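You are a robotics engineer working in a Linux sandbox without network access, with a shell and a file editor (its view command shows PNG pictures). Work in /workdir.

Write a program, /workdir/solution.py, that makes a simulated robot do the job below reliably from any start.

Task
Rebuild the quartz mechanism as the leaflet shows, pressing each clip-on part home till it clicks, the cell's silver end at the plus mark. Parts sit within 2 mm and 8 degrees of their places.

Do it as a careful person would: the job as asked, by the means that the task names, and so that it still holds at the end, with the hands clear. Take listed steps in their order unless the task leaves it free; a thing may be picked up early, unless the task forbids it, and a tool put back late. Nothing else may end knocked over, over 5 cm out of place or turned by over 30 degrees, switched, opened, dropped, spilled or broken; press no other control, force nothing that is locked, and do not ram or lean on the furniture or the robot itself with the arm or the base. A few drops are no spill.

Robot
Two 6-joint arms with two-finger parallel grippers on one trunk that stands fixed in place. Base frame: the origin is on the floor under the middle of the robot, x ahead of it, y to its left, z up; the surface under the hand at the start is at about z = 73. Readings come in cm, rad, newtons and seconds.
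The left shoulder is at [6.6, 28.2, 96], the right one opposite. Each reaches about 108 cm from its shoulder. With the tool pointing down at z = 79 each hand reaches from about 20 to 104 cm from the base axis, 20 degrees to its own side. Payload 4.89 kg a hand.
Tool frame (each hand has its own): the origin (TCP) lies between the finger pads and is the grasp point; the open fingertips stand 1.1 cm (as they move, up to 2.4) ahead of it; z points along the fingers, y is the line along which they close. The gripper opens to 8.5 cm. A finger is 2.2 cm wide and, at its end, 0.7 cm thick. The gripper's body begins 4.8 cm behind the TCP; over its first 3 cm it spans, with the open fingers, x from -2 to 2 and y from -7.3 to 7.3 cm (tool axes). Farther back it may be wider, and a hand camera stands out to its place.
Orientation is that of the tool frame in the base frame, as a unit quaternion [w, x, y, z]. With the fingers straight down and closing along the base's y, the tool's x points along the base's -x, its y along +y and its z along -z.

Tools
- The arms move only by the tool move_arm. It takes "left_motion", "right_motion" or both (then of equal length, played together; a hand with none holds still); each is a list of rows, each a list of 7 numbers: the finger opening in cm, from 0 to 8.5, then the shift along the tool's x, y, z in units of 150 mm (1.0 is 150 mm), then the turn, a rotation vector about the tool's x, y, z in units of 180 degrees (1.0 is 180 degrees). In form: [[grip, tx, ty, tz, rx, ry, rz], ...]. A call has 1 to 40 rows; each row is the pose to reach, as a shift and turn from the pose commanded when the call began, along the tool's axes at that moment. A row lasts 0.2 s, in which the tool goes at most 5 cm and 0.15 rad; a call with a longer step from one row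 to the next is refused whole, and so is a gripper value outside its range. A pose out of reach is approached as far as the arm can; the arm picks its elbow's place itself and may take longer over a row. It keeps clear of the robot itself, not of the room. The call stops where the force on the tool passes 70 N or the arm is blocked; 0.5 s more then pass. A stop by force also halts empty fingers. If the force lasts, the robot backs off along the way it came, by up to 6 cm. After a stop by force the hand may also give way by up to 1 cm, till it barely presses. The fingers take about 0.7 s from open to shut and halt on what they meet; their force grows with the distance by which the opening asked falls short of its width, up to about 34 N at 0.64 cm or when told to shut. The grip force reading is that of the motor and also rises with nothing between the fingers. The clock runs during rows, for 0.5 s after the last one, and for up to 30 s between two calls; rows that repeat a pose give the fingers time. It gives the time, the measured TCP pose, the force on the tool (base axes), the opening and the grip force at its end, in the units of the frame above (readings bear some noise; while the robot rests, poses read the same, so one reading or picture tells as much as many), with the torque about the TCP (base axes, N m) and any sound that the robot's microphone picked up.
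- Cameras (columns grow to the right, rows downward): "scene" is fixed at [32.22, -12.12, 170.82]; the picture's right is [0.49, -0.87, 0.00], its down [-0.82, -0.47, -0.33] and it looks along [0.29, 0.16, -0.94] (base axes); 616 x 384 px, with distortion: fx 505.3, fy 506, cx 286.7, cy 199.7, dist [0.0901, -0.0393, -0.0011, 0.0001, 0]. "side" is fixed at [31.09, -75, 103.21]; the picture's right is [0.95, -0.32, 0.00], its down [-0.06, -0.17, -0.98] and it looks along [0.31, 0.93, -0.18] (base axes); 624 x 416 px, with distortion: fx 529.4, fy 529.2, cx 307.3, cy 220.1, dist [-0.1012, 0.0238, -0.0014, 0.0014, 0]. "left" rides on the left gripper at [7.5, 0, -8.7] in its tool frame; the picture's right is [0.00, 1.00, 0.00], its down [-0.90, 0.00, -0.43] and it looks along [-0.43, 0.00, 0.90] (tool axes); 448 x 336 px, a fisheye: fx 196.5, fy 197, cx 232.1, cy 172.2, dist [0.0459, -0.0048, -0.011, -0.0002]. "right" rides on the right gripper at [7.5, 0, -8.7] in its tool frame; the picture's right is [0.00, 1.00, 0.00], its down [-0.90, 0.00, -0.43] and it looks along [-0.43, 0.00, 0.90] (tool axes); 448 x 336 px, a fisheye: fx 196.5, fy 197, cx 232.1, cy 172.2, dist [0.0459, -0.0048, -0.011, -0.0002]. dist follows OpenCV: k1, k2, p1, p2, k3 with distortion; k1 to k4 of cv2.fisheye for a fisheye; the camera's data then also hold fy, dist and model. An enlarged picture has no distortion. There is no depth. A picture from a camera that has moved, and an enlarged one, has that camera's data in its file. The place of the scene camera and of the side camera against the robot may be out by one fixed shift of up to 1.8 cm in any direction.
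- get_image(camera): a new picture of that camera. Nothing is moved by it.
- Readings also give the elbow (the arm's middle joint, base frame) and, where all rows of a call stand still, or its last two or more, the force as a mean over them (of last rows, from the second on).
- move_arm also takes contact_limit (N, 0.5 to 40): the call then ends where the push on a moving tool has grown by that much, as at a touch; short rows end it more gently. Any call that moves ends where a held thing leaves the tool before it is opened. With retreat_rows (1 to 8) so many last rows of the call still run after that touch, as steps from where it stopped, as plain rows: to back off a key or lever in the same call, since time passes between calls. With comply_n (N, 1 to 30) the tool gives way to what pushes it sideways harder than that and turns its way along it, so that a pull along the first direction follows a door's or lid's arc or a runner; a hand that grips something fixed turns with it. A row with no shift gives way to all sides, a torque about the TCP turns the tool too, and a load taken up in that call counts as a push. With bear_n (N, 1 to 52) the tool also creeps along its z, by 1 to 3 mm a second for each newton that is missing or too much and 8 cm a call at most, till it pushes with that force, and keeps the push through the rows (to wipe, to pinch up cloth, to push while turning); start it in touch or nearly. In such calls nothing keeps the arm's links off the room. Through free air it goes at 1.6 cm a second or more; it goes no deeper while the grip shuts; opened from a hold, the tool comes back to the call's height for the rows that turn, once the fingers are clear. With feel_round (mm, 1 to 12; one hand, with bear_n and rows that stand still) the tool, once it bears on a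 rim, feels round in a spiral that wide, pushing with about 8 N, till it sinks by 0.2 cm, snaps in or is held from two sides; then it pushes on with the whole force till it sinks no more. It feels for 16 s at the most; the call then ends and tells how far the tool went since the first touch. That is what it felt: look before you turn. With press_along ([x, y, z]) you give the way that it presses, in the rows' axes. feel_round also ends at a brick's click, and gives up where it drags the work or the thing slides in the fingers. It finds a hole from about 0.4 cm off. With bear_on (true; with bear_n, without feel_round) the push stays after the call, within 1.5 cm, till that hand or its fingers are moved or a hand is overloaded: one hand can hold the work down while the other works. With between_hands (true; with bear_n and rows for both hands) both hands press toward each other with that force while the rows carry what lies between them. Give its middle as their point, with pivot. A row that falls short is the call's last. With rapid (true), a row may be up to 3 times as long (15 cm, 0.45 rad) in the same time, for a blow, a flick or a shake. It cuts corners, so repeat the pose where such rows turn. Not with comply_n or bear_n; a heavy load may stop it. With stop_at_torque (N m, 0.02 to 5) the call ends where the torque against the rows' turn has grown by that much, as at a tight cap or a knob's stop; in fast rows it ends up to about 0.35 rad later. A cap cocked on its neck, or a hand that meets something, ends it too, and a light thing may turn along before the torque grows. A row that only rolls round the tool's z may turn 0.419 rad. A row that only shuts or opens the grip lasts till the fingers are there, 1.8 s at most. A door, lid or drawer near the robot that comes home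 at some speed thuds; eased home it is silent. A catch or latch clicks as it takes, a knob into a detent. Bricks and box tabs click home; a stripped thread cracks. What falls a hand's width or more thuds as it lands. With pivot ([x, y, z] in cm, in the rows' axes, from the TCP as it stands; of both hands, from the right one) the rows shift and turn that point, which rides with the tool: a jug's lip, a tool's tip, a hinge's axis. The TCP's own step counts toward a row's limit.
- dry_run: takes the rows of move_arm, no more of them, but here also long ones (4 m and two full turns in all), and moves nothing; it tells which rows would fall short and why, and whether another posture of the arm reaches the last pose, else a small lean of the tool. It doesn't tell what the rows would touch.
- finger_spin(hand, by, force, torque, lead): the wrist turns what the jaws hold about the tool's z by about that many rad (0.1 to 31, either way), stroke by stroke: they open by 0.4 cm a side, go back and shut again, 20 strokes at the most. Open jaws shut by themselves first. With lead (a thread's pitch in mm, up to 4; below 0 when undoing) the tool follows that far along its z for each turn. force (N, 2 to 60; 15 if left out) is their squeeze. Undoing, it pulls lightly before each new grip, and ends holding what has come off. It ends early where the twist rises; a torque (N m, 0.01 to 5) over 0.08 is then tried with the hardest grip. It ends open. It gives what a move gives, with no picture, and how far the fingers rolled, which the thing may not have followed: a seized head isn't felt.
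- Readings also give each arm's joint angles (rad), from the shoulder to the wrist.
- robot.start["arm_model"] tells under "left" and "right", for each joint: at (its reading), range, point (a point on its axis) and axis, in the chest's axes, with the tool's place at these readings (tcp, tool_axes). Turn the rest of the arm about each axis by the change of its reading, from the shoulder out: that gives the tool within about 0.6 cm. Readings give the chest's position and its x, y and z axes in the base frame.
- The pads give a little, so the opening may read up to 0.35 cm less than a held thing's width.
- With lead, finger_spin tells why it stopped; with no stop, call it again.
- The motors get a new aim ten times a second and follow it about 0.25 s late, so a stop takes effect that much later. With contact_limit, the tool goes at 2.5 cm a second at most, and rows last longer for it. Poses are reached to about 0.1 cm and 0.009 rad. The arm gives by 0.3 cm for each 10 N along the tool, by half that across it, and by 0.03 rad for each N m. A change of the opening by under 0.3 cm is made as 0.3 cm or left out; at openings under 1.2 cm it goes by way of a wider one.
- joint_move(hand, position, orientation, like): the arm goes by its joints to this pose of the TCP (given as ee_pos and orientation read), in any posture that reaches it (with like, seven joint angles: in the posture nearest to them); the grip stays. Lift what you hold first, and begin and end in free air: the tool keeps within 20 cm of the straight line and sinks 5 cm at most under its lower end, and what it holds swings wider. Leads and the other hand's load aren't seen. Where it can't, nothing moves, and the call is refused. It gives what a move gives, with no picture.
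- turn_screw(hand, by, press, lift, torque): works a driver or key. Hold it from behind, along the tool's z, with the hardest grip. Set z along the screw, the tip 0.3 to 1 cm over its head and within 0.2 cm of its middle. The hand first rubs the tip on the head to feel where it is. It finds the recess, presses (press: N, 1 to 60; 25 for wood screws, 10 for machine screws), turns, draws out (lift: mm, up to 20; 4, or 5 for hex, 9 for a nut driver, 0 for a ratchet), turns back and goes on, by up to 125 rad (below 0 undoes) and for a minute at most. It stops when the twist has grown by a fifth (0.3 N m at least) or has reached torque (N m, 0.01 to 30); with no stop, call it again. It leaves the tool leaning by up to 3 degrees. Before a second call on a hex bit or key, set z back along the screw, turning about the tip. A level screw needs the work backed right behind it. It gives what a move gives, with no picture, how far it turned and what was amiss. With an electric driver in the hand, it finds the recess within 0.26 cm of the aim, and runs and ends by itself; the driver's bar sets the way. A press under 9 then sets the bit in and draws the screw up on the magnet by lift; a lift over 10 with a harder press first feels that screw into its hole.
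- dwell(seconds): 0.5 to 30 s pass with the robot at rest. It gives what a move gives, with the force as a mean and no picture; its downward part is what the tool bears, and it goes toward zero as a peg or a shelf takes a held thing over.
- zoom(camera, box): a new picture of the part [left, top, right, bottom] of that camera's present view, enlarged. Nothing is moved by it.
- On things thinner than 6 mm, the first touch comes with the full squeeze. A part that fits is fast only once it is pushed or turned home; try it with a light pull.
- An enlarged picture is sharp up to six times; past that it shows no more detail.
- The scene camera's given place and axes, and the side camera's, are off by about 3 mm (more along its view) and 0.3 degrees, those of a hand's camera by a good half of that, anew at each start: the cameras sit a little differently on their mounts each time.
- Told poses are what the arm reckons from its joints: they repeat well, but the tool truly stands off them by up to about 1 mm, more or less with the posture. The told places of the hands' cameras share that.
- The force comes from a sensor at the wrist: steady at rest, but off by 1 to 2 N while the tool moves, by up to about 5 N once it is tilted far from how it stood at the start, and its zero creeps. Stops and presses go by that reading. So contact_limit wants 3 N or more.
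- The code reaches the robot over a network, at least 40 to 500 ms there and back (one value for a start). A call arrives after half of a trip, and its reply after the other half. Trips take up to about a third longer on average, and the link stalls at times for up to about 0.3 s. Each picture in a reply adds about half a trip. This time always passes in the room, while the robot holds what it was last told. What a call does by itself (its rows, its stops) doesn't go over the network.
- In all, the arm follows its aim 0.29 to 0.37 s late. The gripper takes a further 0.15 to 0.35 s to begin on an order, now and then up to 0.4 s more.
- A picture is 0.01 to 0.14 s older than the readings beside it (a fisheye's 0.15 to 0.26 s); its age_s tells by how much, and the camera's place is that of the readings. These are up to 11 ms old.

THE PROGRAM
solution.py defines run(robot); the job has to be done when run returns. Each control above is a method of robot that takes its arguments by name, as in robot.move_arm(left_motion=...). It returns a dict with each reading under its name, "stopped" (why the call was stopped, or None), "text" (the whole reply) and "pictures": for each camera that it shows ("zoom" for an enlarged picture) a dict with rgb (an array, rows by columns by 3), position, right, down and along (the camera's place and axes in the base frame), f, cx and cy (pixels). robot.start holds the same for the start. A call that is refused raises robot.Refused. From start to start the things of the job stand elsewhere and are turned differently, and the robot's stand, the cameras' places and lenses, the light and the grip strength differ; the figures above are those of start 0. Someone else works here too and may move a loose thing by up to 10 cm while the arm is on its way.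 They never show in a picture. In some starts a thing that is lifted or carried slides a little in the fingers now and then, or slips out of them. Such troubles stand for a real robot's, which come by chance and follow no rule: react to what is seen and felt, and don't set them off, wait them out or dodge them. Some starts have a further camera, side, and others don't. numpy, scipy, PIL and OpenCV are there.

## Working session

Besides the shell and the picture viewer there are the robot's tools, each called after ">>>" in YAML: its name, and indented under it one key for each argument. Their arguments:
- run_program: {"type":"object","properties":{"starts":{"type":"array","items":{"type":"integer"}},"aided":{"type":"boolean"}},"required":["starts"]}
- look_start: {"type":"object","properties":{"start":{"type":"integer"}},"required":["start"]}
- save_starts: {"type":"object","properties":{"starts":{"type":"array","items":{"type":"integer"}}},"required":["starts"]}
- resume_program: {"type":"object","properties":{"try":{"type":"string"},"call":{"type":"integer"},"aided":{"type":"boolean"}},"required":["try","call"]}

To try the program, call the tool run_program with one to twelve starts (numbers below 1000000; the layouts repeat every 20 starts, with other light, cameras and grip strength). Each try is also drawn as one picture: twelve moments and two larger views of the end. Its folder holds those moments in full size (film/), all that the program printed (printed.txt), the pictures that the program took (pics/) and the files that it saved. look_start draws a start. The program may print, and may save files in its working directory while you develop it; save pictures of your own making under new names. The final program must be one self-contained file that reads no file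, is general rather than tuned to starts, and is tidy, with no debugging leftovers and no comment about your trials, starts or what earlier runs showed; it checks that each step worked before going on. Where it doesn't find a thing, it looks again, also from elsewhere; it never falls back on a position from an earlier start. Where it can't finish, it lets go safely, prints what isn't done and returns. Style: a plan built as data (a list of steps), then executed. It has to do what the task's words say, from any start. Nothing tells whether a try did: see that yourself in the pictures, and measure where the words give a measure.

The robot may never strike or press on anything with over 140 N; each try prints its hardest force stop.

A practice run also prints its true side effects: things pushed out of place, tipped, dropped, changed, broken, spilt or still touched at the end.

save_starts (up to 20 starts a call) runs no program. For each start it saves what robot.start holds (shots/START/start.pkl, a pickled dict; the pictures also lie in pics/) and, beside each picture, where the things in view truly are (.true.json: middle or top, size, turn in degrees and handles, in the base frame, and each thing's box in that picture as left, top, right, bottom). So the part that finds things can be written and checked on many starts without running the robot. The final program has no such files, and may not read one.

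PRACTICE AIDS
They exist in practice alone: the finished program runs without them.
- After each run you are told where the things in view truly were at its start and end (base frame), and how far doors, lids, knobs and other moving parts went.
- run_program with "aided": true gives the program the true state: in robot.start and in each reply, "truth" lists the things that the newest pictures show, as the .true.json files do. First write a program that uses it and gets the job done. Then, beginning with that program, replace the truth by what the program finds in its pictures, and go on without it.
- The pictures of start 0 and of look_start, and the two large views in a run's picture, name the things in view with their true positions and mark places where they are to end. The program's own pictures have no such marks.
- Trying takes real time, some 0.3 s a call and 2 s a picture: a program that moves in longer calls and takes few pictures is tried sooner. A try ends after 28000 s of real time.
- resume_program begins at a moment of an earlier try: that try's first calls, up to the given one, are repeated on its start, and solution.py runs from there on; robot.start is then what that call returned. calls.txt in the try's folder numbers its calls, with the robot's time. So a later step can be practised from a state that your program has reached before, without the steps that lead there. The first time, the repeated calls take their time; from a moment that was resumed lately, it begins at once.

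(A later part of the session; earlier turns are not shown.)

```bash
cd /workdir; cat src/i_work.py
```

```text
# ---------------------------------------------------------------- the work

TRAVEL, LOOKOUT = 83.4, 109.0
OVER_GEARS = 1.4  # the fingertips keep so far over the housing's floor when they set a gear in
FEELING = [(0, 0)] * 2 + [far * np.array(way) for far in (0.08, 0.16) for way in ((1, 0), (-1, 0), (0, 1), (0, -1))]


class Workshop:
    """The steps of the job. Each raises Trouble if it did not work."""

    def __init__(self, robot):
        self.hands = [Hand(robot, side) for side in ("right", "left")]
        self.scene, self.hand = Scene(), None
        self.held = self.grasp = self.home = self.backing = None
        self.before = self.source = self.astray = self.laid = None
        self.failed, self.spots, self.strikes, self.misses = [], [], 0, 0

    # ---- getting about

    def travel(self, hand, goal, **options):
        """To a pose from above, keeping low and going round the leaflet."""
        start, end = above(hand.aim, TRAVEL), above(goal, TRAVEL)
        leaflet, back = self.scene.leaflet(), -self.scene.where["leaflet"][:3, 1]
        if clearance(leaflet, goal, 0, options.get("grip", hand.gap)) < 0.3:
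            raise Trouble("there is no room beside the leaflet")
        needed = min(2.5, *(clearance(leaflet, T, 0, 8.5) - 0.2 for T in (start, end)))
        detours = [[twist(far * back) @ T for T in ends]
                   for far in (6, 12, 20) for ends in ([start], [end], [start, end])]
        for detour in ([], *detours, [above(start, LOOKOUT), above(end, LOOKOUT)]):
            route = [start, *detour, end]
            if all(clearance(leaflet, T, 0, 8.5) > needed
                   for a, b in zip(route, route[1:]) for T in hand.line(a, b, 2.0)):
                break
        hand.go(*route, goal, step=4.5 if self.held is None else 2.0, **options)

    def park(self, hand):
        self.travel(hand, pose(42, 42 * hand.sign, 103, np.pi))

    def choose_hand(self, name):
        """Takes the arm that has to stretch least; the other one gets out of its way."""
        others = ["housing"] + ["parts board"] * (name in PROPPED and self.astray is not None)
        places = [self.scene.where[thing][:2, 3] for thing in (name, *others)]

        def stretch(hand):
            across = max(-hand.sign * places[0][1] - 20, 0)
            return max(norm(place - hand.pivot) for place in places) + 20 * across - 4 * (hand is self.hand)

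        return self.switch_to(min(self.hands, key=stretch))

    def switch_to(self, hand):
        if self.hand not in (None, hand):
            self.park(self.hand)
        self.hand = hand
        return hand

    def clear_hands(self, _=None):
        self.switch_to(None)

    # ---- looking round

    def check_cameras(self, _):
        for hand in self.hands:
            for x in (49.5, 45, 54, 41):
                hand.go(above(hand.aim, LOOKOUT), pose(x, 4 + 20 * hand.sign, LOOKOUT, np.pi), grip=2.0, rest=3)
                if hand.calibrate():
                    break

    def survey(self, wanted=None):
        """Looks over the whole bench, and again from elsewhere if something is missing."""
        self.clear_hands()
        for ahead, aside in ((0, 0), (-4, 7), (3, -5)):
            cameras = [], []
            for hand, views in zip(self.hands, cameras):
                y = 4 + hand.sign * (20 + aside)
                for x in (49.5 + ahead, 75 + ahead):
                    hand.go(above(hand.aim, LOOKOUT), pose(x, y, LOOKOUT, np.pi), grip=8.5, rest=4)
                    views += [hand.look((x + dx, y + dy, TABLE), 13.5) for dx in (-12.5, 8.5) for dy in (-11.5, 11.5)]
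                hand.go(pose(42, 42 * hand.sign, LOOKOUT, np.pi))
            missing = self.scene.read_plan(TablePlan(*cameras))
            missing = [name for name in missing if name == wanted or name not in PARTS]
            if not missing:
                return
        raise Trouble("not found: " + ", ".join(missing))

    def locate_housing(self, _):
        hand, housing = self.choose_hand("housing"), self.scene.where["housing"]
        self.travel(hand, housing @ hand_at(tips(0, 0, 7.5, -90), 8.5), grip=8.5, rest=3)
        self.scene.measure_housing([hand.look(housing[:3, 3], 8)])

    def overlook(self, hand, point):
        """One wide view of the bench from over a point."""
        self.travel(hand, pose(*point[:2], LOOKOUT, np.pi), grip=8.5, rest=4)
        return hand.look((*point[:2], TABLE), 27)

    # ---- taking a part

    def usual_grasp(self, name):
        """The best grasp from straight above for a part that waits in its place, and the room it leaves."""
        part, T, hand = PARTS[name], self.scene.where[name], self.hand
        turns = np.radians(range(0, 360, 10)) - yaw_of(T) if part.teeth is not None else [0]
        grips = [hand_at(pose(yaw=turn) @ grip, part.width) for grip in usual_grips(name) for turn in turns]
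        T = T if name == "red cell" else pose(*T[:3, 3], yaw_of(T))
        near, leaflet = self.scene.obstacles(name, self.scene.board_of.get(name)), self.scene.leaflet()
        near, pull = near[norm(near[:, :2] - T[:2, 3], axis=1) < 12], self.scene.way_off_cover(name)
        found = []
        for grip, opening in product(grips, (min(part.width + more, 8.5) for more in (1.0, 0.6))):
            P = T @ grip
            room = min(clearance(near, P, part.width, opening), clearance(leaflet, P, 0, 3) - 1, 0.6)
            wrist, firmness = abs(hand.twist_of(P)), 2 * abs(P[:3, 1] @ pull) - P[2, 3]
            merit = min(room, 4 * room - 0.6) + 0.4 * opening + firmness - 0.1 * wrist - 5 * (wrist > 2.85)
            found.append((Grasp(merit, P, inv(grip), part.width, opening, UP), room))
        return max(found, key=lambda pair: pair[0].merit)

    def planned_grasp(self, name, shift=(0, 0, 0)):
        scene = self.scene
        return choose_grasp(name, twist(shift) @ scene.where[name], scene.surroundings(name, shift), scene.leaflet(),
                            self.hand, self.failed)

    def sight(self, name):
        """Notes how the bench looks, goes over a part and measures it; surveys the bench again if it is gone."""
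        scene = self.scene
        for _ in range(3):
            if name in scene.where:
                hand, midway = self.choose_hand(name), (scene.middle(name) + scene.middle("housing")) / 2
                self.before, self.source = (hand, midway, self.overlook(hand, midway)), scene.where[name]
                for higher in (0, 1.5):
                    hover = above(pose(z=2.5) @ self.usual_grasp(name)[0].pose, TABLE + 7.6)
                    self.travel(hand, pose(z=higher) @ hover, grip=8.5 if PARTS[name].width > 2 else 3.0, rest=3)
                    if scene.measure(name, hand.look(scene.middle(name), radius_of(name) + 1.5 + higher)):
                        self.source, (grasp, room) = scene.where[name], self.usual_grasp(name)
                        return (room < 0.05 or len(self.failed) > 1) and self.planned_grasp(name) or grasp
                if scene.times_in_vain(name, self.source[:2, 3]):
                    found = self.study(name, scene.middle(name), Changes(*self.before[2:] * 2), [self.source])
                    if found.support > SURE:
                        return self.adopt(name, found.pose)
                scene.doubt(name)
            self.survey(name)
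        raise Trouble(f"the {name} is not to be found")

    def track_down(self, name):
        """Finds a part that has gone astray, by what has changed on the bench, and measures how it lies."""
        scene, (hand, midway, before), (middle, size) = self.scene, self.before, ball_of(name)
        changes, found = Changes(before, self.overlook(self.switch_to(hand), midway)), []
        changes.forget(cloud_of(name, self.source))
        source, hints = carry(self.source, middle), [self.source, scene.seat(name)]
        places = [*changes.places(size, self.astray), self.astray]
        if self.laid is not None or norm((self.astray - source)[:2]) < 1:
            places, hints, self.laid = [self.astray, *places[:-1]], hints if self.laid is None else [self.laid], None
        if 1 < norm((self.astray - source)[:2]) < 10:
            places.insert(2, source)
        for place in places:
            scene.where[name] = twist(place)
            self.choose_hand(name)
            T, support = self.study(name, place, changes, hints)
            if support > SEEN and name in scene.board_of and scene.same_place(name, T, self.source):
                scene.where[name], self.astray = self.source, None
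                return self.sight(name)
            found.append(Fit(T, support + 0.2 * changes.share(cloud_of(name, T))))
            if found[-1].support > SURE + 0.2:
                break
        if best_of(found).support < SURE + 0.1:
            del scene.where[name]
            self.astray = None if name in MARKS else self.astray
            raise Trouble(f"the {name} is not to be found")
        return self.adopt(name, best_of(found).pose)

    def adopt(self, name, T):
        """Takes note of a part that lies out of its place, and plans a grasp for it."""
        self.scene.where[name], self.astray = T, carry(T, ball_of(name)[0])
        self.scene.board_of.pop(name, None)
        return self.planned_grasp(name)

    def study(self, name, place, changes, hints):
        """Looks at a place from three sides, for a part that may lie any way up."""
        hand, views = self.hand, []
        for heading in np.radians([130, 180, 230, 270, 90]):
            T = pose(*place[:2], TABLE + 9.8, heading)
            if len(views) < 3 and hand.reaches(T) and clearance(self.scene.leaflet(), T, 0, 8.5) > 0.5:
                self.travel(hand, T, grip=8.5, rest=3)
                views.append(hand.look(place, ball_of(name)[1] + 2))
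        if len(views) < 2:
            return Fit(twist(place), 0.0)
        T, support = locate(name, views, place, changes, hints)
        return Fit(self.scene.settled(name, T, views), support)

    def take(self, name):
        """A part that can't be gripped for fitting as it lies is first pushed clear or laid upright on bare wood."""
        for _ in range(7):
            if self.held is None:
                grasp = self.sight(name) if self.astray is None else self.track_down(name)
                stubborn = self.misses > 1 and name not in self.scene.board_of
                if (stubborn or not grasp) and self.push_clear(name):
                    continue
                if not grasp:
                    raise Trouble(f"there is no room to take the {name}")
                self.pick(name, grasp)
            if self.grasp.usual:
                return
            self.lay_down(name)
        raise Trouble(f"the {name} does not come to lie so that it can be fitted")

    def push_clear(self, name):
        """Shut fingers slide a part to where it can be gripped, or toward the open, if they can."""
        hand, scene = self.hand, self.scene
        ways = pushes(name, scene.where[name], scene.surroundings(name), hand)
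        if not ways:
            return False
        self.misses, self.astray = 0, carry(scene.where[name], ball_of(name)[0])
        start, shift = next((way for way in ways[:20] if self.planned_grasp(name, way[1])), ways[0])
        self.travel(hand, above(start, TABLE + 8), grip=0)
        hand.lower(pose(z=1) @ start)
        hand.settle(pose(z=1) @ start, 0.1)
        hand.lower(pose(z=-0.3) @ start, 3.0)
        if hand.at[2, 3] > start[2, 3] + 0.3:
            raise Trouble(f"the fingers met something beside the {name}")
        if norm(start[:2, 3] - self.astray[:2]) < 1.3:
            hand.bear(4.5)
        before = hand.at
        hand.send(hand.line(hand.aim, twist(shift) @ hand.aim, 0.15), contact_limit=10.0)
        self.laid = hand.at @ inv(before) @ scene.where[name]
        self.astray = carry(self.laid, ball_of(name)[0])
        hand.rise(3.0)
        return True

    def reach_for(self, name, grasp):
        """Brings the open fingers round a part."""
        hand, P, way = self.hand, grasp.pose, grasp.way
        hover, ready = twist(max((TABLE + 7.6 - P[2, 3]) / way[2], 2.5) * way) @ P, twist(1.3 * way) @ P
        if norm(untwist(inv(hand.aim) @ hover) / (12, 12, 12, 1, 1, 1)) > 0.3:
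            self.travel(hand, hover, grip=grasp.opening)
        hand.go(hover, grip=grasp.opening)
        if hover[2, 3] - ready[2, 3] > 1.6 and hand.lower(ready):
            raise Trouble(f"the way down to the {name} is blocked")
        hand.settle(ready, 0.1)
        touched = hand.lower(P)
        if touched and hand.at[2, 3] > P[2, 3] + 0.2:
            raise Trouble(f"the fingers met something over the {name}")
        if grasp.grounded:
            if touched or hand.lower(pose(z=-0.35) @ P, 3.0):
                hand.bear(CORNER_FORCE if abs(P[2, 0]) > CORNER_PITCH else 4.0)
        elif abs(hand.at[2, 3] - P[2, 3]) > 0.08:
            hand.send([pose(z=np.clip(P[2, 3] - hand.at[2, 3], -0.2, 0.2)) @ hand.aim] * 2)

    def pick(self, name, grasp):
        part, hand, scene = PARTS[name], self.hand, self.scene
        self.astray, self.laid, self.grasp, self.strikes = scene.middle(name), scene.where[name], grasp, 0
        self.failed.append(grasp)
        self.misses += 1
        self.reach_for(name, grasp)
        hand.fingers(grasp.width if grasp.light else 0)
        if not hand.holds(grasp.width):
            raise Trouble(f"the fingers missed the {name}")
        held = twist(carry(inv(hand.at), grasp.pose[:3, 3]) * (1, 0, 1)) @ grasp.held
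        higher = pose(z=hand_at(held @ part.grip, part.width)[2, 3])
        if grasp.usual and "contact" in name and higher[2, 3] > 0.14:
            hand.let_go()
            hand.settle(higher @ hand.at, step=0.3)
            hand.fingers(0)
            held = inv(higher) @ held
        self.draw_off_cover(name)
        self.held, hand.clicked = held @ part.hang if grasp.usual else held, False
        hand.rise(2.5)
        self.check_hold(name)
        if grasp.light and self.left_behind(name):
            self.held = None
            raise Trouble(f"the {name} was not lifted")
        self.stand_back()
        self.misses, self.laid = 0, None
        scene.board_of.pop(name, None)
        del scene.where[name]

    def left_behind(self, name):
        """A light grip can't be felt, so the camera looks whether the plate is between the pads."""
        hand, shape = self.hand, ALL_ROUND[name]
        view = hand.look(carry(hand.at @ self.held, ball_of(name)[0]), ball_of(name)[1] + 3)
        lifted, lying = (fit(shape, search(shape, [T], view, radius)[0].pose, [view], [0.1] * 3 + [0.1] * 3).support
                         for T, radius in ((hand.at @ self.held, 0.3), (self.scene.where[name], 0.6)))
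        return lying > lifted + 0.15

    def props(self, name, lean):
        """The hand's poses that leave a flat plate on its block, or a slot plate against the edge of the board."""
        board, P = self.scene.where["parts board"], lean @ self.held
        if name in SLOTS:
            foot, base = pose(*P[:2, 3], 0, np.arctan2(P[1, 2], P[0, 2])), SHAPES["parts board"][0]
            x, _, z = cloud_of(name, inv(foot) @ P).T
            off = max(x[z < 1.05].max(), 0.3)
            places = [pose(*corner, 0, np.arctan2(side[0], -side[1])) @ pose(-off, -along, 0.12)
                      for corner, side in zip(base.outline, base.sides) for along in np.arange(2.5, norm(side) - 2)]
        else:
            foot, middle = pose(*P[:2, 3], 0, np.arctan2(-P[0, 1], P[1, 1])), PARTS[name].push[:3, 3]
            places = [pose(*BOARDS["parts board"][name]) @ about(middle, turn * UP) for turn in (0, np.pi)]
        return [board @ place @ inv(foot) @ lean for place in places]

    def bare_spots(self, name, lean):
        """The hand's poses that leave the held part on the table."""
        lean = twist(-carry(lean @ self.held, ball_of(name)[0]) * (1, 1, 0)) @ lean
        spots = [spot for spot in self.before[1] + lattice((-24, 24), (-24, 24), (0, 0), step=3)
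                 if 32 < norm(spot[:2] - self.hand.pivot) < 74 and spot[0] > 38 and self.hand.sign * spot[1] > -12
                 and self.scene.on_bench(spot)]
        return [pose(x, y, TABLE, heading) @ lean
                for x, y, _ in spots for heading in np.radians([90, 135, 180, 225, 270])]

    def ways_to_lay(self, name):
        """The roomiest pose for each heading of the hand, and whether it props the part up; those that do first."""
        hand, width, midway, (middle, size) = self.hand, self.grasp.width, self.before[1], ball_of(name)
        _, lean, can_prop = laying(name, self.held, width)
        things = np.vstack([self.scene.obstacles(name), self.scene.leaflet()])

        def merit(T):
            spot = carry(T @ self.held, middle)
            free = min(norm(clutter[:, :2] - spot[:2], axis=1).min() - size, 4 if propped else 7)
            far = norm(spot[:2] - midway[:2]) + 2 * max(norm(spot[:2] - hand.pivot) - 64, 0)
            return free + 3 * min(clearance(clutter, T, 0, 8.5), 2) - 0.1 * far + abs(T[0, 1])

        for propped in (True, False) if can_prop else (False,):
            clutter, headings = (things[np.abs(things[:, 2] - TABLE - 1) > 0.01] if propped else things)[::3], set()
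            poses = list(filter(hand.reaches, (self.props if propped else self.bare_spots)(name, lean)))
            for T in sorted(poses, key=merit, reverse=True) if name in SLOTS or not propped else poses:
                if round(yaw_of(T), 1) not in headings and clearance(things, T, width, width + 1.2) > 0:
                    headings.add(round(yaw_of(T), 1))
                    yield T, propped

    def work_left(self, name, T, propped):
        """Zero if a part that is let go in this pose can be gripped for fitting; it is worse where that has failed."""
        if not propped:
            T = at_rest(name, T)
            T = pose(z=TABLE - cloud_of(name, T)[:, 2].min()) @ T
        self.scene.where[name] = T
        grasp = self.planned_grasp(name)
        del self.scene.where[name]
        again = sum(norm(carry(T, ball_of(name)[0]) - spot) < 2 for spot in self.spots) * propped
        return 0.4 * again + (9 if not grasp else 0 if grasp.usual else 1 + laying(name, grasp.held, grasp.width).cost)

    def lay_down(self, name):
        """Props the held part up for a new grip, or lays it on bare wood as upright as the hand can lean."""
        hand, options = self.hand, []
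        for T, propped in self.ways_to_lay(name):
            options.append((round(self.work_left(name, T @ self.held, propped), 1), T, propped))
            if options[-1][0] == 0:
                break
        if not options:
            raise Trouble(f"there is no room to lay the {name} down")
        _, T, propped = min(options, key=lambda option: option[0])
        if propped:
            foot = (T @ self.held)[:3, 3]
            self.travel(hand, pose(*foot[:2], TRAVEL + 1, np.pi), rest=3)
            T = self.scene.measure_board("parts board", hand.look(foot, 8)) @ T
        self.travel(hand, pose(z=2.2) @ T)
        hand.settle(pose(z=0.8) @ T, 0.1)
        hand.lower(T, 3.0)
        self.laid, self.held = hand.at @ self.held, None
        self.astray = carry(self.laid, ball_of(name)[0])
        self.spots.append(self.astray)
        hand.fingers(min(hand.gap + 1.2, 8.5))
        hand.go(pose(z=0.1) @ hand.aim @ pose(z=2), hand.aim @ pose(z=6), step=1.0)

    def draw_off_cover(self, name):
        """A part may be caught on the loose cover; the other hand keeps that on the bench."""
        hand, way = self.hand, self.scene.way_off_cover(name)
        if way.any():
            corners = carry(self.scene.where["smoky cover"], list(product((-3.8, 3.8), (-1.6, 1.6), [2.1])))
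            self.hold_down(min(corners, key=lambda corner: corner @ way + hand.sign * corner[1]), 1.1)
            start = hand.at
            hand.send(hand.line(hand.aim, twist(3.8 * way) @ hand.aim, 0.12))
            if norm(hand.force[:2]) > 4:
                self.scene.where["smoky cover"] = hand.at @ inv(start) @ self.scene.where["smoky cover"]
                raise Trouble(f"the {name} is caught on the cover")

    def check_hold(self, name):
        if not self.hand.holds(self.grasp.width):
            raise Trouble(f"the {name} is not in the fingers")

    def look_in_hand(self, name):
        self.check_hold(name)
        hand = self.hand
        view = hand.look(carry(hand.at @ self.held, (0, 0, 0.4)), radius_of(name) + 1.5)
        return view, self.scene.measure_held(name, hand, self.held, view)

    def over_bare_wood(self, name):
        """A pose near the housing in which the camera sees nothing else behind the held part."""
        hand, housing = self.hand, self.scene.where["housing"]
        T = above(self.seated_hand(name, housing), TRAVEL)
        eye, middle = (T @ hand.mount)[:3, 3], carry(T @ self.held, (0, 0, 0.6))
        leaflet, enough = self.scene.leaflet(), 1.2 * radius_of(name) + 1.6
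        clutter = np.vstack([self.scene.obstacles(name), leaflet[leaflet[:, 2] < middle[2]]])
        shrink = (middle[2] - eye[2]) / (clutter[:, 2:] - eye[2])

        def merit(shift):
            room = norm(eye + (clutter - shift - eye) * shrink - middle, axis=1).min()
            return min(room, enough) - 0.04 * norm(shift) - 0.03 * norm(T[:3, 3] + shift - hand.at[:3, 3])

        shifts = [housing[:3, :3] @ shift for shift in product(range(-16, 17), range(-13, 5), [0])]
        for spot in (twist(shift) @ T for shift in sorted(shifts, key=merit, reverse=True)):
            within_reach = norm(spot[:2, 3] - hand.pivot) < 84 and hand.sign * spot[1, 3] > -20
            if within_reach and clearance(leaflet, spot, 0, 8.5) > 2.5:
                return spot
        return T

    def examine(self, name):
        """Measures how the part sits in the fingers."""
        self.travel(self.hand, self.over_bare_wood(name), rest=3)
        _, found = self.look_in_hand(name)
        if found.support < SEEN - 0.1:
            raise Trouble(f"the {name} is not to be seen in the fingers")
        self.held = found.pose

    # ---- fitting it

    def seated_hand(self, name, housing):
        """The hand's pose when the part that it holds is home."""
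        part, held = PARTS[name], self.held
        if part.teeth is not None:
            held = held @ pose(yaw=-yaw_of(held) - yaw_of(part.grip))
        return housing @ part.seat @ inv(held)

    def line_up(self, name):
        """Brings the part just over its seat. If it seems to have slid on the way, it is examined anew."""
        part, hand, scene = PARTS[name], self.hand, self.scene
        hover = max(part.entry + 0.5, {"stator plate": 2.6, "rotor": 2.6, "smoky cover": 3.2}.get(name, 0))
        for again in (True, False):
            self.travel(hand, pose(z=hover) @ self.seated_hand(name, scene.where["housing"]), rest=3)
            view, found = self.look_in_hand(name)
            if not again or norm((found.pose - self.held)[:3, 3]) < 0.1:
                break
            self.examine(name)
        views = [hand.look(scene.where["housing"][:3, 3], 7.5), view]
        self.home = self.seated_hand(name, scene.measure_housing(views, [(SHAPES[name], hand.at @ self.held)]))
        ready = pose(z=part.entry + 0.25) @ self.home
        if hover > part.entry + 0.8:
            hand.go(above(self.home, hand.aim[2, 3]))
            if hand.lower(ready):
                raise Trouble(f"the way down is blocked for the {name}")
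        hand.settle(ready, 0.07)

    def insert(self, name):
        """Sets the part on its pins or into its slot, feeling round the place that the camera gives."""
        part, hand, home = PARTS[name], self.hand, self.home
        drop = part.drop
        if name in ARBORS:
            drop = max(drop, self.scene.where["housing"][2, 3] + OVER_GEARS + tip_depth(hand.gap) - home[2, 3])
        deepest = max(part.entry - 0.45, drop - 0.08)
        heights = [*part.entry + np.array([0.25, 0.25, 0.05, -0.1]), part.entry / 2 + deepest / 2, deepest, deepest]
        for x, y in FEELING:
            hand.send([twist(home[:3, :3] @ (x, y, 0) + (0, 0, height)) @ home for height in heights])
            self.check_hold(name)
            if hand.clicked or hand.at[2, 3] - home[2, 3] < max(part.entry - 0.17, drop + 0.13):
                break
            hand.send([pose(z=part.entry + 0.25 - deepest) @ hand.aim])
        else:
            raise Trouble(f"the {name} does not go in")
        end = twist((*(0.012 * hand.force[:2]), drop - deepest)) @ hand.aim
        if end[2, 3] < hand.aim[2, 3] - 0.3:
            hand.lower(end, 8.0)
        else:
            hand.send([end] * 2)

    def back_up(self, name):
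        """The housing is held down by its cover."""
        self.hold_down(carry(self.scene.where["housing"], (3 * self.hand.sign, -3, 2.5)), 0.25)

    def hold_down(self, point, depth):
        """The other hand, leaning to its own side, presses on the cover at this point."""
        other = next(hand for hand in self.hands if hand is not self.hand)
        touch = hand_at(tips(*point, 180, roll=35 * other.sign), 0)
        other.go(pose(z=3.4) @ touch @ pose(z=15), grip=0)
        self.backing = other
        other.go(pose(z=1.4) @ touch, step=2.5, rest=1)
        if not other.lower(pose(z=-0.3) @ touch):
            raise Trouble("the other hand does not feel the cover")
        pressing = other.line(other.aim, pose(z=-depth) @ other.aim, 0.25)
        other.send(pressing + pressing[-1:] * 2)

    def stand_back(self, _=None):
        if self.backing:
            other, self.backing = self.backing, None
            lifted = pose(z=other.at[2, 3] - other.aim[2, 3] + 1.3) @ other.aim
            other.go(lifted, lifted @ pose(z=15))
            self.park(other)

    def press_held(self, name):
        """A thin part is kept in the fingers till it has clicked."""
        hand = self.hand
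        hand.press(22 if name in SLOTS else 24)
        if name in SLOTS and not hand.clicked and hand.at[2, 3] > self.home[2, 3] + 0.22:
            raise Trouble(f"the {name} did not go home")

    def release(self, name):
        self.hand.let_go()
        self.held, self.scene.where[name] = None, self.scene.seat(name)
        self.astray = self.scene.middle(name)
        self.hand.rise(3.0)

    def press_home(self, name):
        """If it has not clicked yet, shut fingers press on its middle."""
        hand = self.hand
        if not hand.clicked:
            touch = self.scene.seat(name) @ hand_at(PARTS[name].push, 0)
            hand.go(above(hand.aim, touch[2, 3] + 3), pose(z=3) @ touch, grip=0)
            hand.settle(pose(z=1) @ touch)
            hand.lower(pose(z=-0.3) @ touch)
            hand.press(44)
            hand.rise(3.0)
        if not hand.clicked:
            raise Trouble(f"the {name} did not click")

    def inspect(self, name):
        hand, seat = self.hand, self.scene.seat(name)
        hand.go(hand.aim, grip=8.5, rest=4)
        seen = self.scene.is_seated(name, hand.look(carry(seat, (0, 0, 0.4)), radius_of(name) + 1.5))
        if not (seen or hand.clicked):
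            raise Trouble(f"the {name} is not in its seat")
        self.scene.placed.append(name)
        self.astray, self.failed, self.spots = None, [], []

    # ---- after trouble

    def recover(self, name):
        """Lifts the hands clear. A part that is not properly held is let go; a grip that keeps failing is given up."""
        self.stand_back()
        hand = self.hand
        if self.held is not None:
            self.astray, self.strikes = carry(hand.at @ self.held, ball_of(name)[0]), self.strikes + 1
            self.grasp = self.grasp._replace(usual=self.grasp.usual and self.strikes < 3)
            self.held = self.held if hand.holds(self.grasp.width) else None
        if hand:
            if self.held is None and hand.grip == 0:
                hand.let_go()
            try:
                hand.rise(max(TRAVEL - hand.aim[2, 3], 1.0), rest=1)
            except Trouble:
                out = hand.at[:2, 3] - hand.pivot
                hand.go(twist((*(10 * unit(out) * np.sign(60 - norm(out))), 4)) @ hand.aim, step=2.0, rest=1)

    def put_back(self, name):
        if self.held is not None:
            self.lay_down(name)
```

```bash
cd /workdir; cat src/h_grasping.py src/k_plan.py src/e_parts.py
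```

```text
# ---------------------------------------------------------------- grasps for a part that lies anyhow

Pinch = namedtuple("Pinch", "frame width patch")
# pose: the hand's. held: the part's pose in it. way: where the hand comes from. usual: the part can
# be fitted from this grip. grounded: the pads slide on what it lies on. light: they close to its width
# and no farther, since a thin plate jumps out of their corners under a hard squeeze.
Grasp = namedtuple("Grasp", "merit pose held width opening way usual grounded light", defaults=(True, False, False))
Laying = namedtuple("Laying", "cost pose propped")

# The parts that are propped up to be gripped anew, and what in them points up then: slot plates lean
# on the edge of their board, flat plates lie on their blocks.
LEANING = np.array([(0, 0.22, 0.975), (0, -0.22, 0.975)])
PROPPED = {"circuit card": LEANING, "silver contact": LEANING[:, (1, 0, 2)], "gold contact": LEANING[:, (1, 0, 2)],
           "bridge plate": [UP], "hanger plate": [UP]}
THIN = [*SLOTS, "hanger plate"]
CORNER_PITCH, CORNER_FORCE = 0.35, 8.0  # a flat plate is pinched by the corners of the pads, pressed on the table
LEANS = np.array([twist(turn=(0, pitch, 0)) @ twist(turn=(roll, 0, 0))
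                  for pitch in np.radians(range(-66, 43, 6)) for roll in np.radians(range(-42, 43, 6))])


def pinch(axis, *spans, T=np.eye(4)):
    """A block of a part, to be pinched across one of its axes; the patch is where the pads can touch it."""
    middle, k = np.mean(spans, axis=1), "xyz".index(axis)
    patch = lattice(*spans[:k], (middle[k],) * 2, *spans[k + 1:], step=0.06)
    turn = {"x": (0, 0, np.pi / 2), "y": (0, 0, 0), "z": (np.pi / 2, 0, 0)}[axis]
    return Pinch(T @ twist(middle, turn), np.ptp(spans[k]), carry(T, patch))


def across(r, z0, z1):
    return pinch("y", (0, 0), (-r, r), (z0, z1))


def gear_pinches(name):
    r, hub = radius_of(name), SHAPES[name][1]
    return [across(0.28, hub.z0, hub.z1), across(r, 0, 0.135), pinch("z", (-r, r), (-0.2, 0.2), (0, 0.135))]


CONTACT_PINCHES = [pinch("x", (-0.064, 0.064), (-0.6, 0.6), (0.18, 1.8)),
                   pinch("y", (-0.064, 0.064), (-0.6, 0.6), (0.5, 1.4))]

# The first pinch of each part is that of its usual grip.
PINCHES = {
    **{name: gear_pinches(name) for name in PARTS if "gear" in name},
    "stator plate": [pinch("x", (-0.48, 0.48), (0, 1.9), (0, 0.145)), pinch("x", (-0.48, 1.94), (-1.9, -0.2), (0, 0.145)),
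                     pinch("y", (0.5, 1.9), (-1.906, -0.148), (0, 0.145)), pinch("z", (-0.45, 0.45), (-1.9, 1.9), (0, 0.145))],
    "rotor": [across(0.28, 0.5, 1.85), across(0.453, 0, 0.184), pinch("z", (-0.15, 0.15), (-0.15, 0.15), (0, 1.85))],
    "copper coil": [pinch("x", (-0.5, 0.5), (-1.1, 1.1), (0.5, 1.0)), pinch("y", (-0.45, 0.45), (-1.917, 1.917), (0, 0.148)),
                    pinch("z", (-0.3, 0.3), (-1.1, 1.1), (0, 1.248))],
    "circuit card": [pinch("y", (0.8, 1.9), (-0.083, 0.083), (0.2, 1.9)), pinch("y", (-1.9, 0), (-0.083, 0.083), (0.2, 1.9)),
                     pinch("x", (-1.9, 1.9), (-0.083, 0.083), (0.5, 1.3))],
    "bridge plate": [pinch("x", (-3.2, 4.4), (-1.6, -0.8), (0, 0.266)), pinch("y", (-0.6, 0.2), (-1.0, 2.35), (0, 0.266)),
                     pinch("y", (-0.7, 0.5), (-0.68, 0.68), (0, 0.266), T=pose(3.1, -1.3, 0, -0.68))],
    "silver contact": CONTACT_PINCHES,
    "gold contact": CONTACT_PINCHES,
    "smoky cover": [pinch("y", (-4.5, 4.5), (-2.94, 2.94), (0.9, 2.05))],
    "hanger plate": [pinch("x", (-1.5, 1.5), (-0.4, 1.4), (0, 0.135)), pinch("y", (-0.7, 0.7), (-0.5, 2.5), (0, 0.135)),
                     pinch("z", (-1.5, 1.5), (-0.5, 2.0), (0, 0.135))],
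    "setting wheel": [across(0.75, 0, 1.03), pinch("z", (-0.3, 0.3), (-0.3, 0.3), (0, 1.13))],
    "red cell": [pinch("y", (-2.2, 2.2), (-0.72, 0.72), (0.72, 0.72))],
}


def spins(name):
    """The turns that leave a part as it is."""
    if name == "red cell":
        return [about((0, 0, 0.72), (turn, 0, 0)) for turn in np.radians(range(0, 360, 10))]
    step = 15 if PARTS[name].teeth is not None else 180 if name == "copper coil" else 360
    return [pose(yaw=turn) for turn in np.radians(range(0, 360, step))]


def usual_grips(name):
    """Places for the fingertips, in the part's frame, from which it can be fitted."""
    part = PARTS[name]
    if part.teeth is not None:
        return [part.grip, pose(z=max(SHAPES[name][-1].z1 - 0.6 - part.grip[2, 3], 0)) @ part.grip]
    return [part.grip, part.grip @ pose(yaw=np.pi)] if name in ("red cell", "smoky cover") else [part.grip]


def lowest_tips(points, fingertips, width, opening):
    """How far along their axis the fingertips stand when the hand first comes near one of the points."""
    x, y, z = carry(inv(fingertips), points).T
    y = np.abs(y)
    return max(np.max(z[(x > back - 0.06) & (x < front + 0.06) & (y > near + 0.04) & (y < far + 0.08)], initial=-9) - low
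               for back, front, near, far, low, _ in hand_blocks(width, opening)) - tip_depth(width)


def usual_ways(name):
    """Ways to come at a part so that it can be fitted: (fingertips in its frame, pinch)."""
    leans = {"stator plate": (0, 10)}.get(name, (0, 10, -10))
    return [(grip @ twist(turn=(0, lean, 0)), PINCHES[name][0])
            for grip, lean in product(usual_grips(name), np.radians(leans))]


def other_ways(name):
    ways = []
    for block, side, lean in product(PINCHES[name], (0, np.pi), np.radians(range(0, 360, 12))):
        T = block.frame @ pose(yaw=side) @ twist(turn=(0, lean, 0))
        x = carry(inv(T), block.patch)[:, 0]
        ways += [(T @ pose(aside), block) for aside in np.arange(x.min() - 0.8, x.max() + 0.9, 0.32)]
    return ways


def grasps(name, T, others, hand, usual):
    """The grasps for a part at this pose among the points of other things."""
    own = surface(ALL_ROUND[name], T, 0.12)
    points, tall = np.vstack([own, others]), others[others[:, 2] > own[:, 2].min() + 0.45]
    for spin, (grip, block) in product(spins(name), usual_ways(name) if usual else other_ways(name)):
        fingertips = T @ spin @ grip
        if fingertips[2, 2] < 0.66 or fingertips[2, 0] < -0.6 or not hand.reaches(hand_at(fingertips, 0)):
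            continue
        x, _, z = carry(inv(grip), block.patch).T
        x, z = x[np.abs(x) < PAD_HALF - 0.03], z[np.abs(x) < PAD_HALF - 0.03]
        for more in (0.9, 0.5) if len(x) else ():
            opening, steep = min(block.width + more, 8.5), abs(fingertips[2, 0])
            lowest = lowest_tips(points, fingertips, block.width, opening)
            wanted = [0] if usual else z.max() - np.array([0.45, 0.8, 1.3])
            for level in set(np.maximum(wanted, lowest + 0.08)):
                grounded = level < lowest + 0.1 and z.max() - level < 0.3
                level, light = lowest if grounded else level, grounded and name in THIN
                bite, gripped = z.max() - level, np.column_stack([x, z])[z > level]
                if light and (more > 0.5 or steep < 0.5
                              or lowest_tips(tall, fingertips, block.width, opening) > lowest - 0.25):
                    continue
                if bite > (0.04 if steep > CORNER_PITCH else 0.42 if name in SLOTS else 0.22):
                    merit = (2 * min(bite, 0.6) + 0.5 * min(norm(np.ptp(gripped, axis=0)), 1) + 0.6 * more
                             + (min(steep, 0.64) if light else fingertips[2, 2]) + 0.5 * min(level - lowest, 0.3))
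                    grip_at = hand_at(grip @ pose(z=level), block.width)
                    yield Grasp(merit, T @ spin @ grip_at, inv(grip_at), block.width, opening, fingertips[:3, 2],
                                usual, grounded, light)


def erecting_grasps(name, T, others, hand):
    """A slot plate that leans steeply stands up on its foot between the pads."""
    part, standing = PARTS[name], plumbed(T, T[:3, 2], T[:3, 3])
    fingertips = standing @ pose(z=-part.grip[2, 3]) @ part.grip
    top = carry(inv(fingertips) @ T, (0, 0, 1.82))
    if name in SLOTS and T[2, 2] > 0.7 and abs(top[0] - carry(inv(fingertips), T[:3, 3])[0]) < 0.25:
        for opening in 2 * abs(top[1]) + np.array([1.0, 0.6]):
            level = max(lowest_tips(others, fingertips, part.width, opening) + 0.1,
                        min(part.grip[2, 3] - 0.03, top[2] - 0.3))
            P = hand_at(fingertips @ pose(z=level), part.width)
            if top[2] - level > 0.25 and hand.reaches(P):
                yield Grasp(3 + opening - level, P, inv(P) @ standing, part.width, opening, UP)


def laying(name, held, width):
    """The lean and height over its rest at which a hand leaves a part best."""
    corners = np.vstack([list(product((back, front), (-far, far), (low, high)))
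                         for back, front, _, far, low, high in hand_blocks(width, width + 1.2)])
    ups = LEANS[:, 2, :3]
    hand_low = (corners @ ups.T).min(axis=0) - 0.1
    part_low = (cloud_of(name, held) @ ups.T).min(axis=0)
    stances = [(up, 4, 0.0, True) for up in PROPPED.get(name, [])]
    stances += [(unit(up * (1, 1, 0)), 0.3, 0.7, False) for up in PROPPED[name]] if name in SLOTS else [(UP, 1, 0.5, False)]
    found = []
    for up, weight, extra, propped in stances:
        tilt = np.arccos((ups @ held[:3, :3] @ up).clip(-1, 1))
        costs = extra + weight * tilt + (0.5 + propped) * (part_low - hand_low).clip(0) + 0.15 * (1 - ups[:, 2])
        best = costs.argmin()
        found.append(Laying(costs[best], pose(z=-min(hand_low[best], part_low[best])) @ LEANS[best], propped))
    return min(found, key=lambda way: way.cost)


def choose_grasp(name, T, others, leaflet, hand, failed):
    """A grasp from which a part can be fitted, or else the one from which it can best be laid upright."""
    def merit(grasp):
        again = sum(np.exp(-norm(untwist(inv(old.pose) @ grasp.pose)) ** 2) for old in failed)
        return grasp.merit - 0.6 * again - (0 if grasp.usual else 2 * laying(name, grasp.held, grasp.width).cost)

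    for found in (chain(grasps(name, T, others, hand, True), erecting_grasps(name, T, others, hand)),
                  grasps(name, T, others, hand, False)):
        for grasp in sorted(found, key=merit, reverse=True):
            if clearance(leaflet, grasp.pose, 0, grasp.opening) > 0.5:
                return grasp
    return None


def pushes(name, T, others, hand):
    """Ways for shut fingers to slide a part, as (their pose, shift); those into the open come first.

    They press on a plate that lies flat, and push anything else by its edge.
    """
    own, found = cloud_of(name, T), []
    middle, low, high = own.mean(axis=0), own[:, 2].min(), own[:, 2].max()
    others = others[others[:, 2] > low + 0.12]
    walls = KDTree(np.vstack([others[:, :2], (0, 0)]))
    for angle in np.radians(range(0, 360, 15)):
        frame = pose(*middle[:2], low, angle)
        x, y, _ = carry(inv(frame), own).T
        starts = [frame @ hand_at(tips(ahead, 0, high - low - 0.1, heading), 0) for ahead in (0, 0.5, 0.9)
                  for heading in (90, -90, 0, 180) if name in THIN and high - low < 0.75]
        ends = [(0.72, tips(0, 0, 0, heading)) for heading in (90, -90)]
        ends += [(1.1, tips(0, 0, 0.2, heading, pitch)) for heading, pitch in ((0, 10), (180, -10))]
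        starts += [frame @ pose(x[np.abs(y - aside) < 1.82 - half].min() - half - 0.2, aside) @ hand_at(end, 0)
                   for half, end in ends for aside in (0, -0.5, 0.5)]
        for far in (0.9, 1.8, 3.0, 4.5):
            shifts = np.outer(np.linspace(0, far, 2 + int(far / 0.5)), frame[:3, 0])
            gaps = [walls.query((own + shift)[::3, :2])[0] for shift in shifts]
            if min(gap.min() for gap in gaps[1:]) < min(gaps[0].min(), 0.15) - 0.03:
                break
            for P in filter(hand.reaches, starts):
                if min(clearance(others, twist(shift) @ P, 0, 0) for shift in shifts) > 0.08:
                    merit = min(gaps[-1].min(), 1.5) + np.minimum(gaps[-1], 2.5).mean() - 0.1 * far
                    found.append((merit, P, shifts[-1] + 0.2 * frame[:3, 0]))
                    break
    return [push[1:] for push in sorted(found, key=lambda push: -push[0])]
# ---------------------------------------------------------------- the plan

Step = namedtuple("Step", "action subject")
ATTEMPTS = 8


def make_plan():
    """The steps in order. After trouble, work goes back to the first step with the same subject."""
    plan = [Step("check_cameras", "cameras"), Step("survey", "bench"), Step("locate_housing", "bench")]
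    for name, part in PARTS.items():
        actions = [("take", True), ("examine", True), ("line_up", True), ("insert", True), ("back_up", part.backed),
                   ("press_held", part.clips), ("release", True), ("press_home", part.clips),
                   ("stand_back", part.backed), ("inspect", True)]
        plan += [Step(action, name) for action, needed in actions if needed]
    return plan + [Step("clear_hands", "hands")]


def run(robot):
    shop, plan, failures = Workshop(robot), make_plan(), Counter()

    def attempt(action, subject):
        try:
            getattr(shop, action)(subject)
            return True
        except (Trouble, robot.Refused) as trouble:
            print(f"{action} ({subject}): {trouble}")
            return False

    index = 0
    while index < len(plan):
        action, subject = plan[index]
        if attempt(action, subject):
            index += 1
            continue
        failures[subject] += 1
        attempt("recover", subject)
        if failures[subject] == ATTEMPTS:
            attempt("put_back", subject)
            attempt("clear_hands", subject)
            break
        index = [step.subject for step in plan].index(subject)
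    left = [name for name in PARTS if name not in shop.scene.placed]
    print("Not fitted: " + ", ".join(left) if left else "The mechanism is rebuilt.")
# ---------------------------------------------------------------- how each part is held and seated

def tips(x, y, z, heading, pitch=0.0, roll=0.0):
    """A place for the point between the fingertips; heading is the camera's side, in degrees."""
    return pose(x, y, z, np.radians(heading)) @ twist(turn=np.radians([roll, pitch, 0]))


def hand_at(fingertips, gap):
    return fingertips @ pose(z=tip_depth(gap))


# seat: its place in the housing. grip: the fingertips in its own frame. width: between the pads.
# entry: how far over its seat it first meets its pins or slot. teeth: how many a round part has.
# push: where shut fingers can press it. clips: whether it clicks home. drop: how far over its seat
# it is let go. hang: how it turns between the pads. backed: the housing has to be held against it.
Part = namedtuple("Part", "seat grip width entry teeth push clips drop hang backed",
                  defaults=(None, None, False, 0.03, np.eye(4), False))


def gear(name, heading, teeth, hub):
    x, y, z = ARBORS[name]
    return Part(pose(x, y, z), tips(0, 0, hub, heading), 0.56, (3.4 if name == "green gear" else 1.8) - z, teeth)


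def contact(side):
    return Part(pose(side * 2.692, 3.351), tips(0, 0.3, 1.36, -90), 0.128, 0.485, clips=True,
                push=tips(side * 0.33, 0, 1.8, -90), hang=about((0, 0, 1.55), (0, -side * 0.085, 0)))


PARTS = {
    "stator plate": Part(pose(-3.9, -1.475), tips(0, 1.2, 0.195, -90, 25), 0.96, 0.81, drop=0.62),
    "rotor": gear("rotor", -50, 0, 0.68),
    "copper coil": Part(pose(-3.9, -1.475, 0.145), tips(0, 0.6, 0.45, -90), 1.0, 0.67),
    "circuit card": Part(pose(-0.7, 0.661), tips(2.15, 0, 0.85, 180), 0.166, 0.485, clips=True,
                         push=tips(0, 0.4, 1.85, 180)),
    "white gear": gear("white gear", -128, 40, 0.55),
    "yellow gear": gear("yellow gear", -52, 46, 0.55),
    "blue gear": gear("blue gear", -58, 43, 0.52),
    "green gear": gear("green gear", -160, 26, 0.28),
    "red gear": gear("red gear", -60, 49, 0.28),
    "bridge plate": Part(pose(*BRIDGE_MIDDLE, 1.935), tips(0.6, -1.2, -0.4, -90), 7.6, 0.43, clips=True,
                         push=tips(0.4, -0.2, 0.296, -90)),
    "silver contact": contact(-1),
    "gold contact": contact(1),
    "smoky cover": Part(pose(0, -1.8, RIM), tips(0, 0, 0.7, 0), 5.88, 0.71, clips=True, push=tips(0, 0, 2.1, -90)),
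    "hanger plate": Part(pose(0, 5.397), tips(0, 0.8, -0.55, -90), 3.0, 0.6, clips=True, backed=True,
                         push=tips(0, 1.05, 0.135, -90)),
    "setting wheel": Part(pose(2.9, -0.337, 2.62), tips(0, 0, 0.2, -90), 1.5, 0.78, teeth=0, clips=True,
                          push=tips(0, 0, 1.13, -90)),
    "red cell": Part(pose(0, 3.351, 0.6), tips(0, 0, 0.2, 0), 1.44, 0.9, clips=True, push=tips(0, 0, 1.44, -90)),
}
LOOSE = ["red cell", "yellow gear", "white gear", "setting wheel", "rotor", "smoky cover"]


def phases(name, T):
    """The pose, turned through the ways in which a gear's teeth may stand."""
    teeth = PARTS[name].teeth
    return [T @ pose(yaw=2 * np.pi * k / 5 / teeth) for k in range(5)] if teeth else [T]
```

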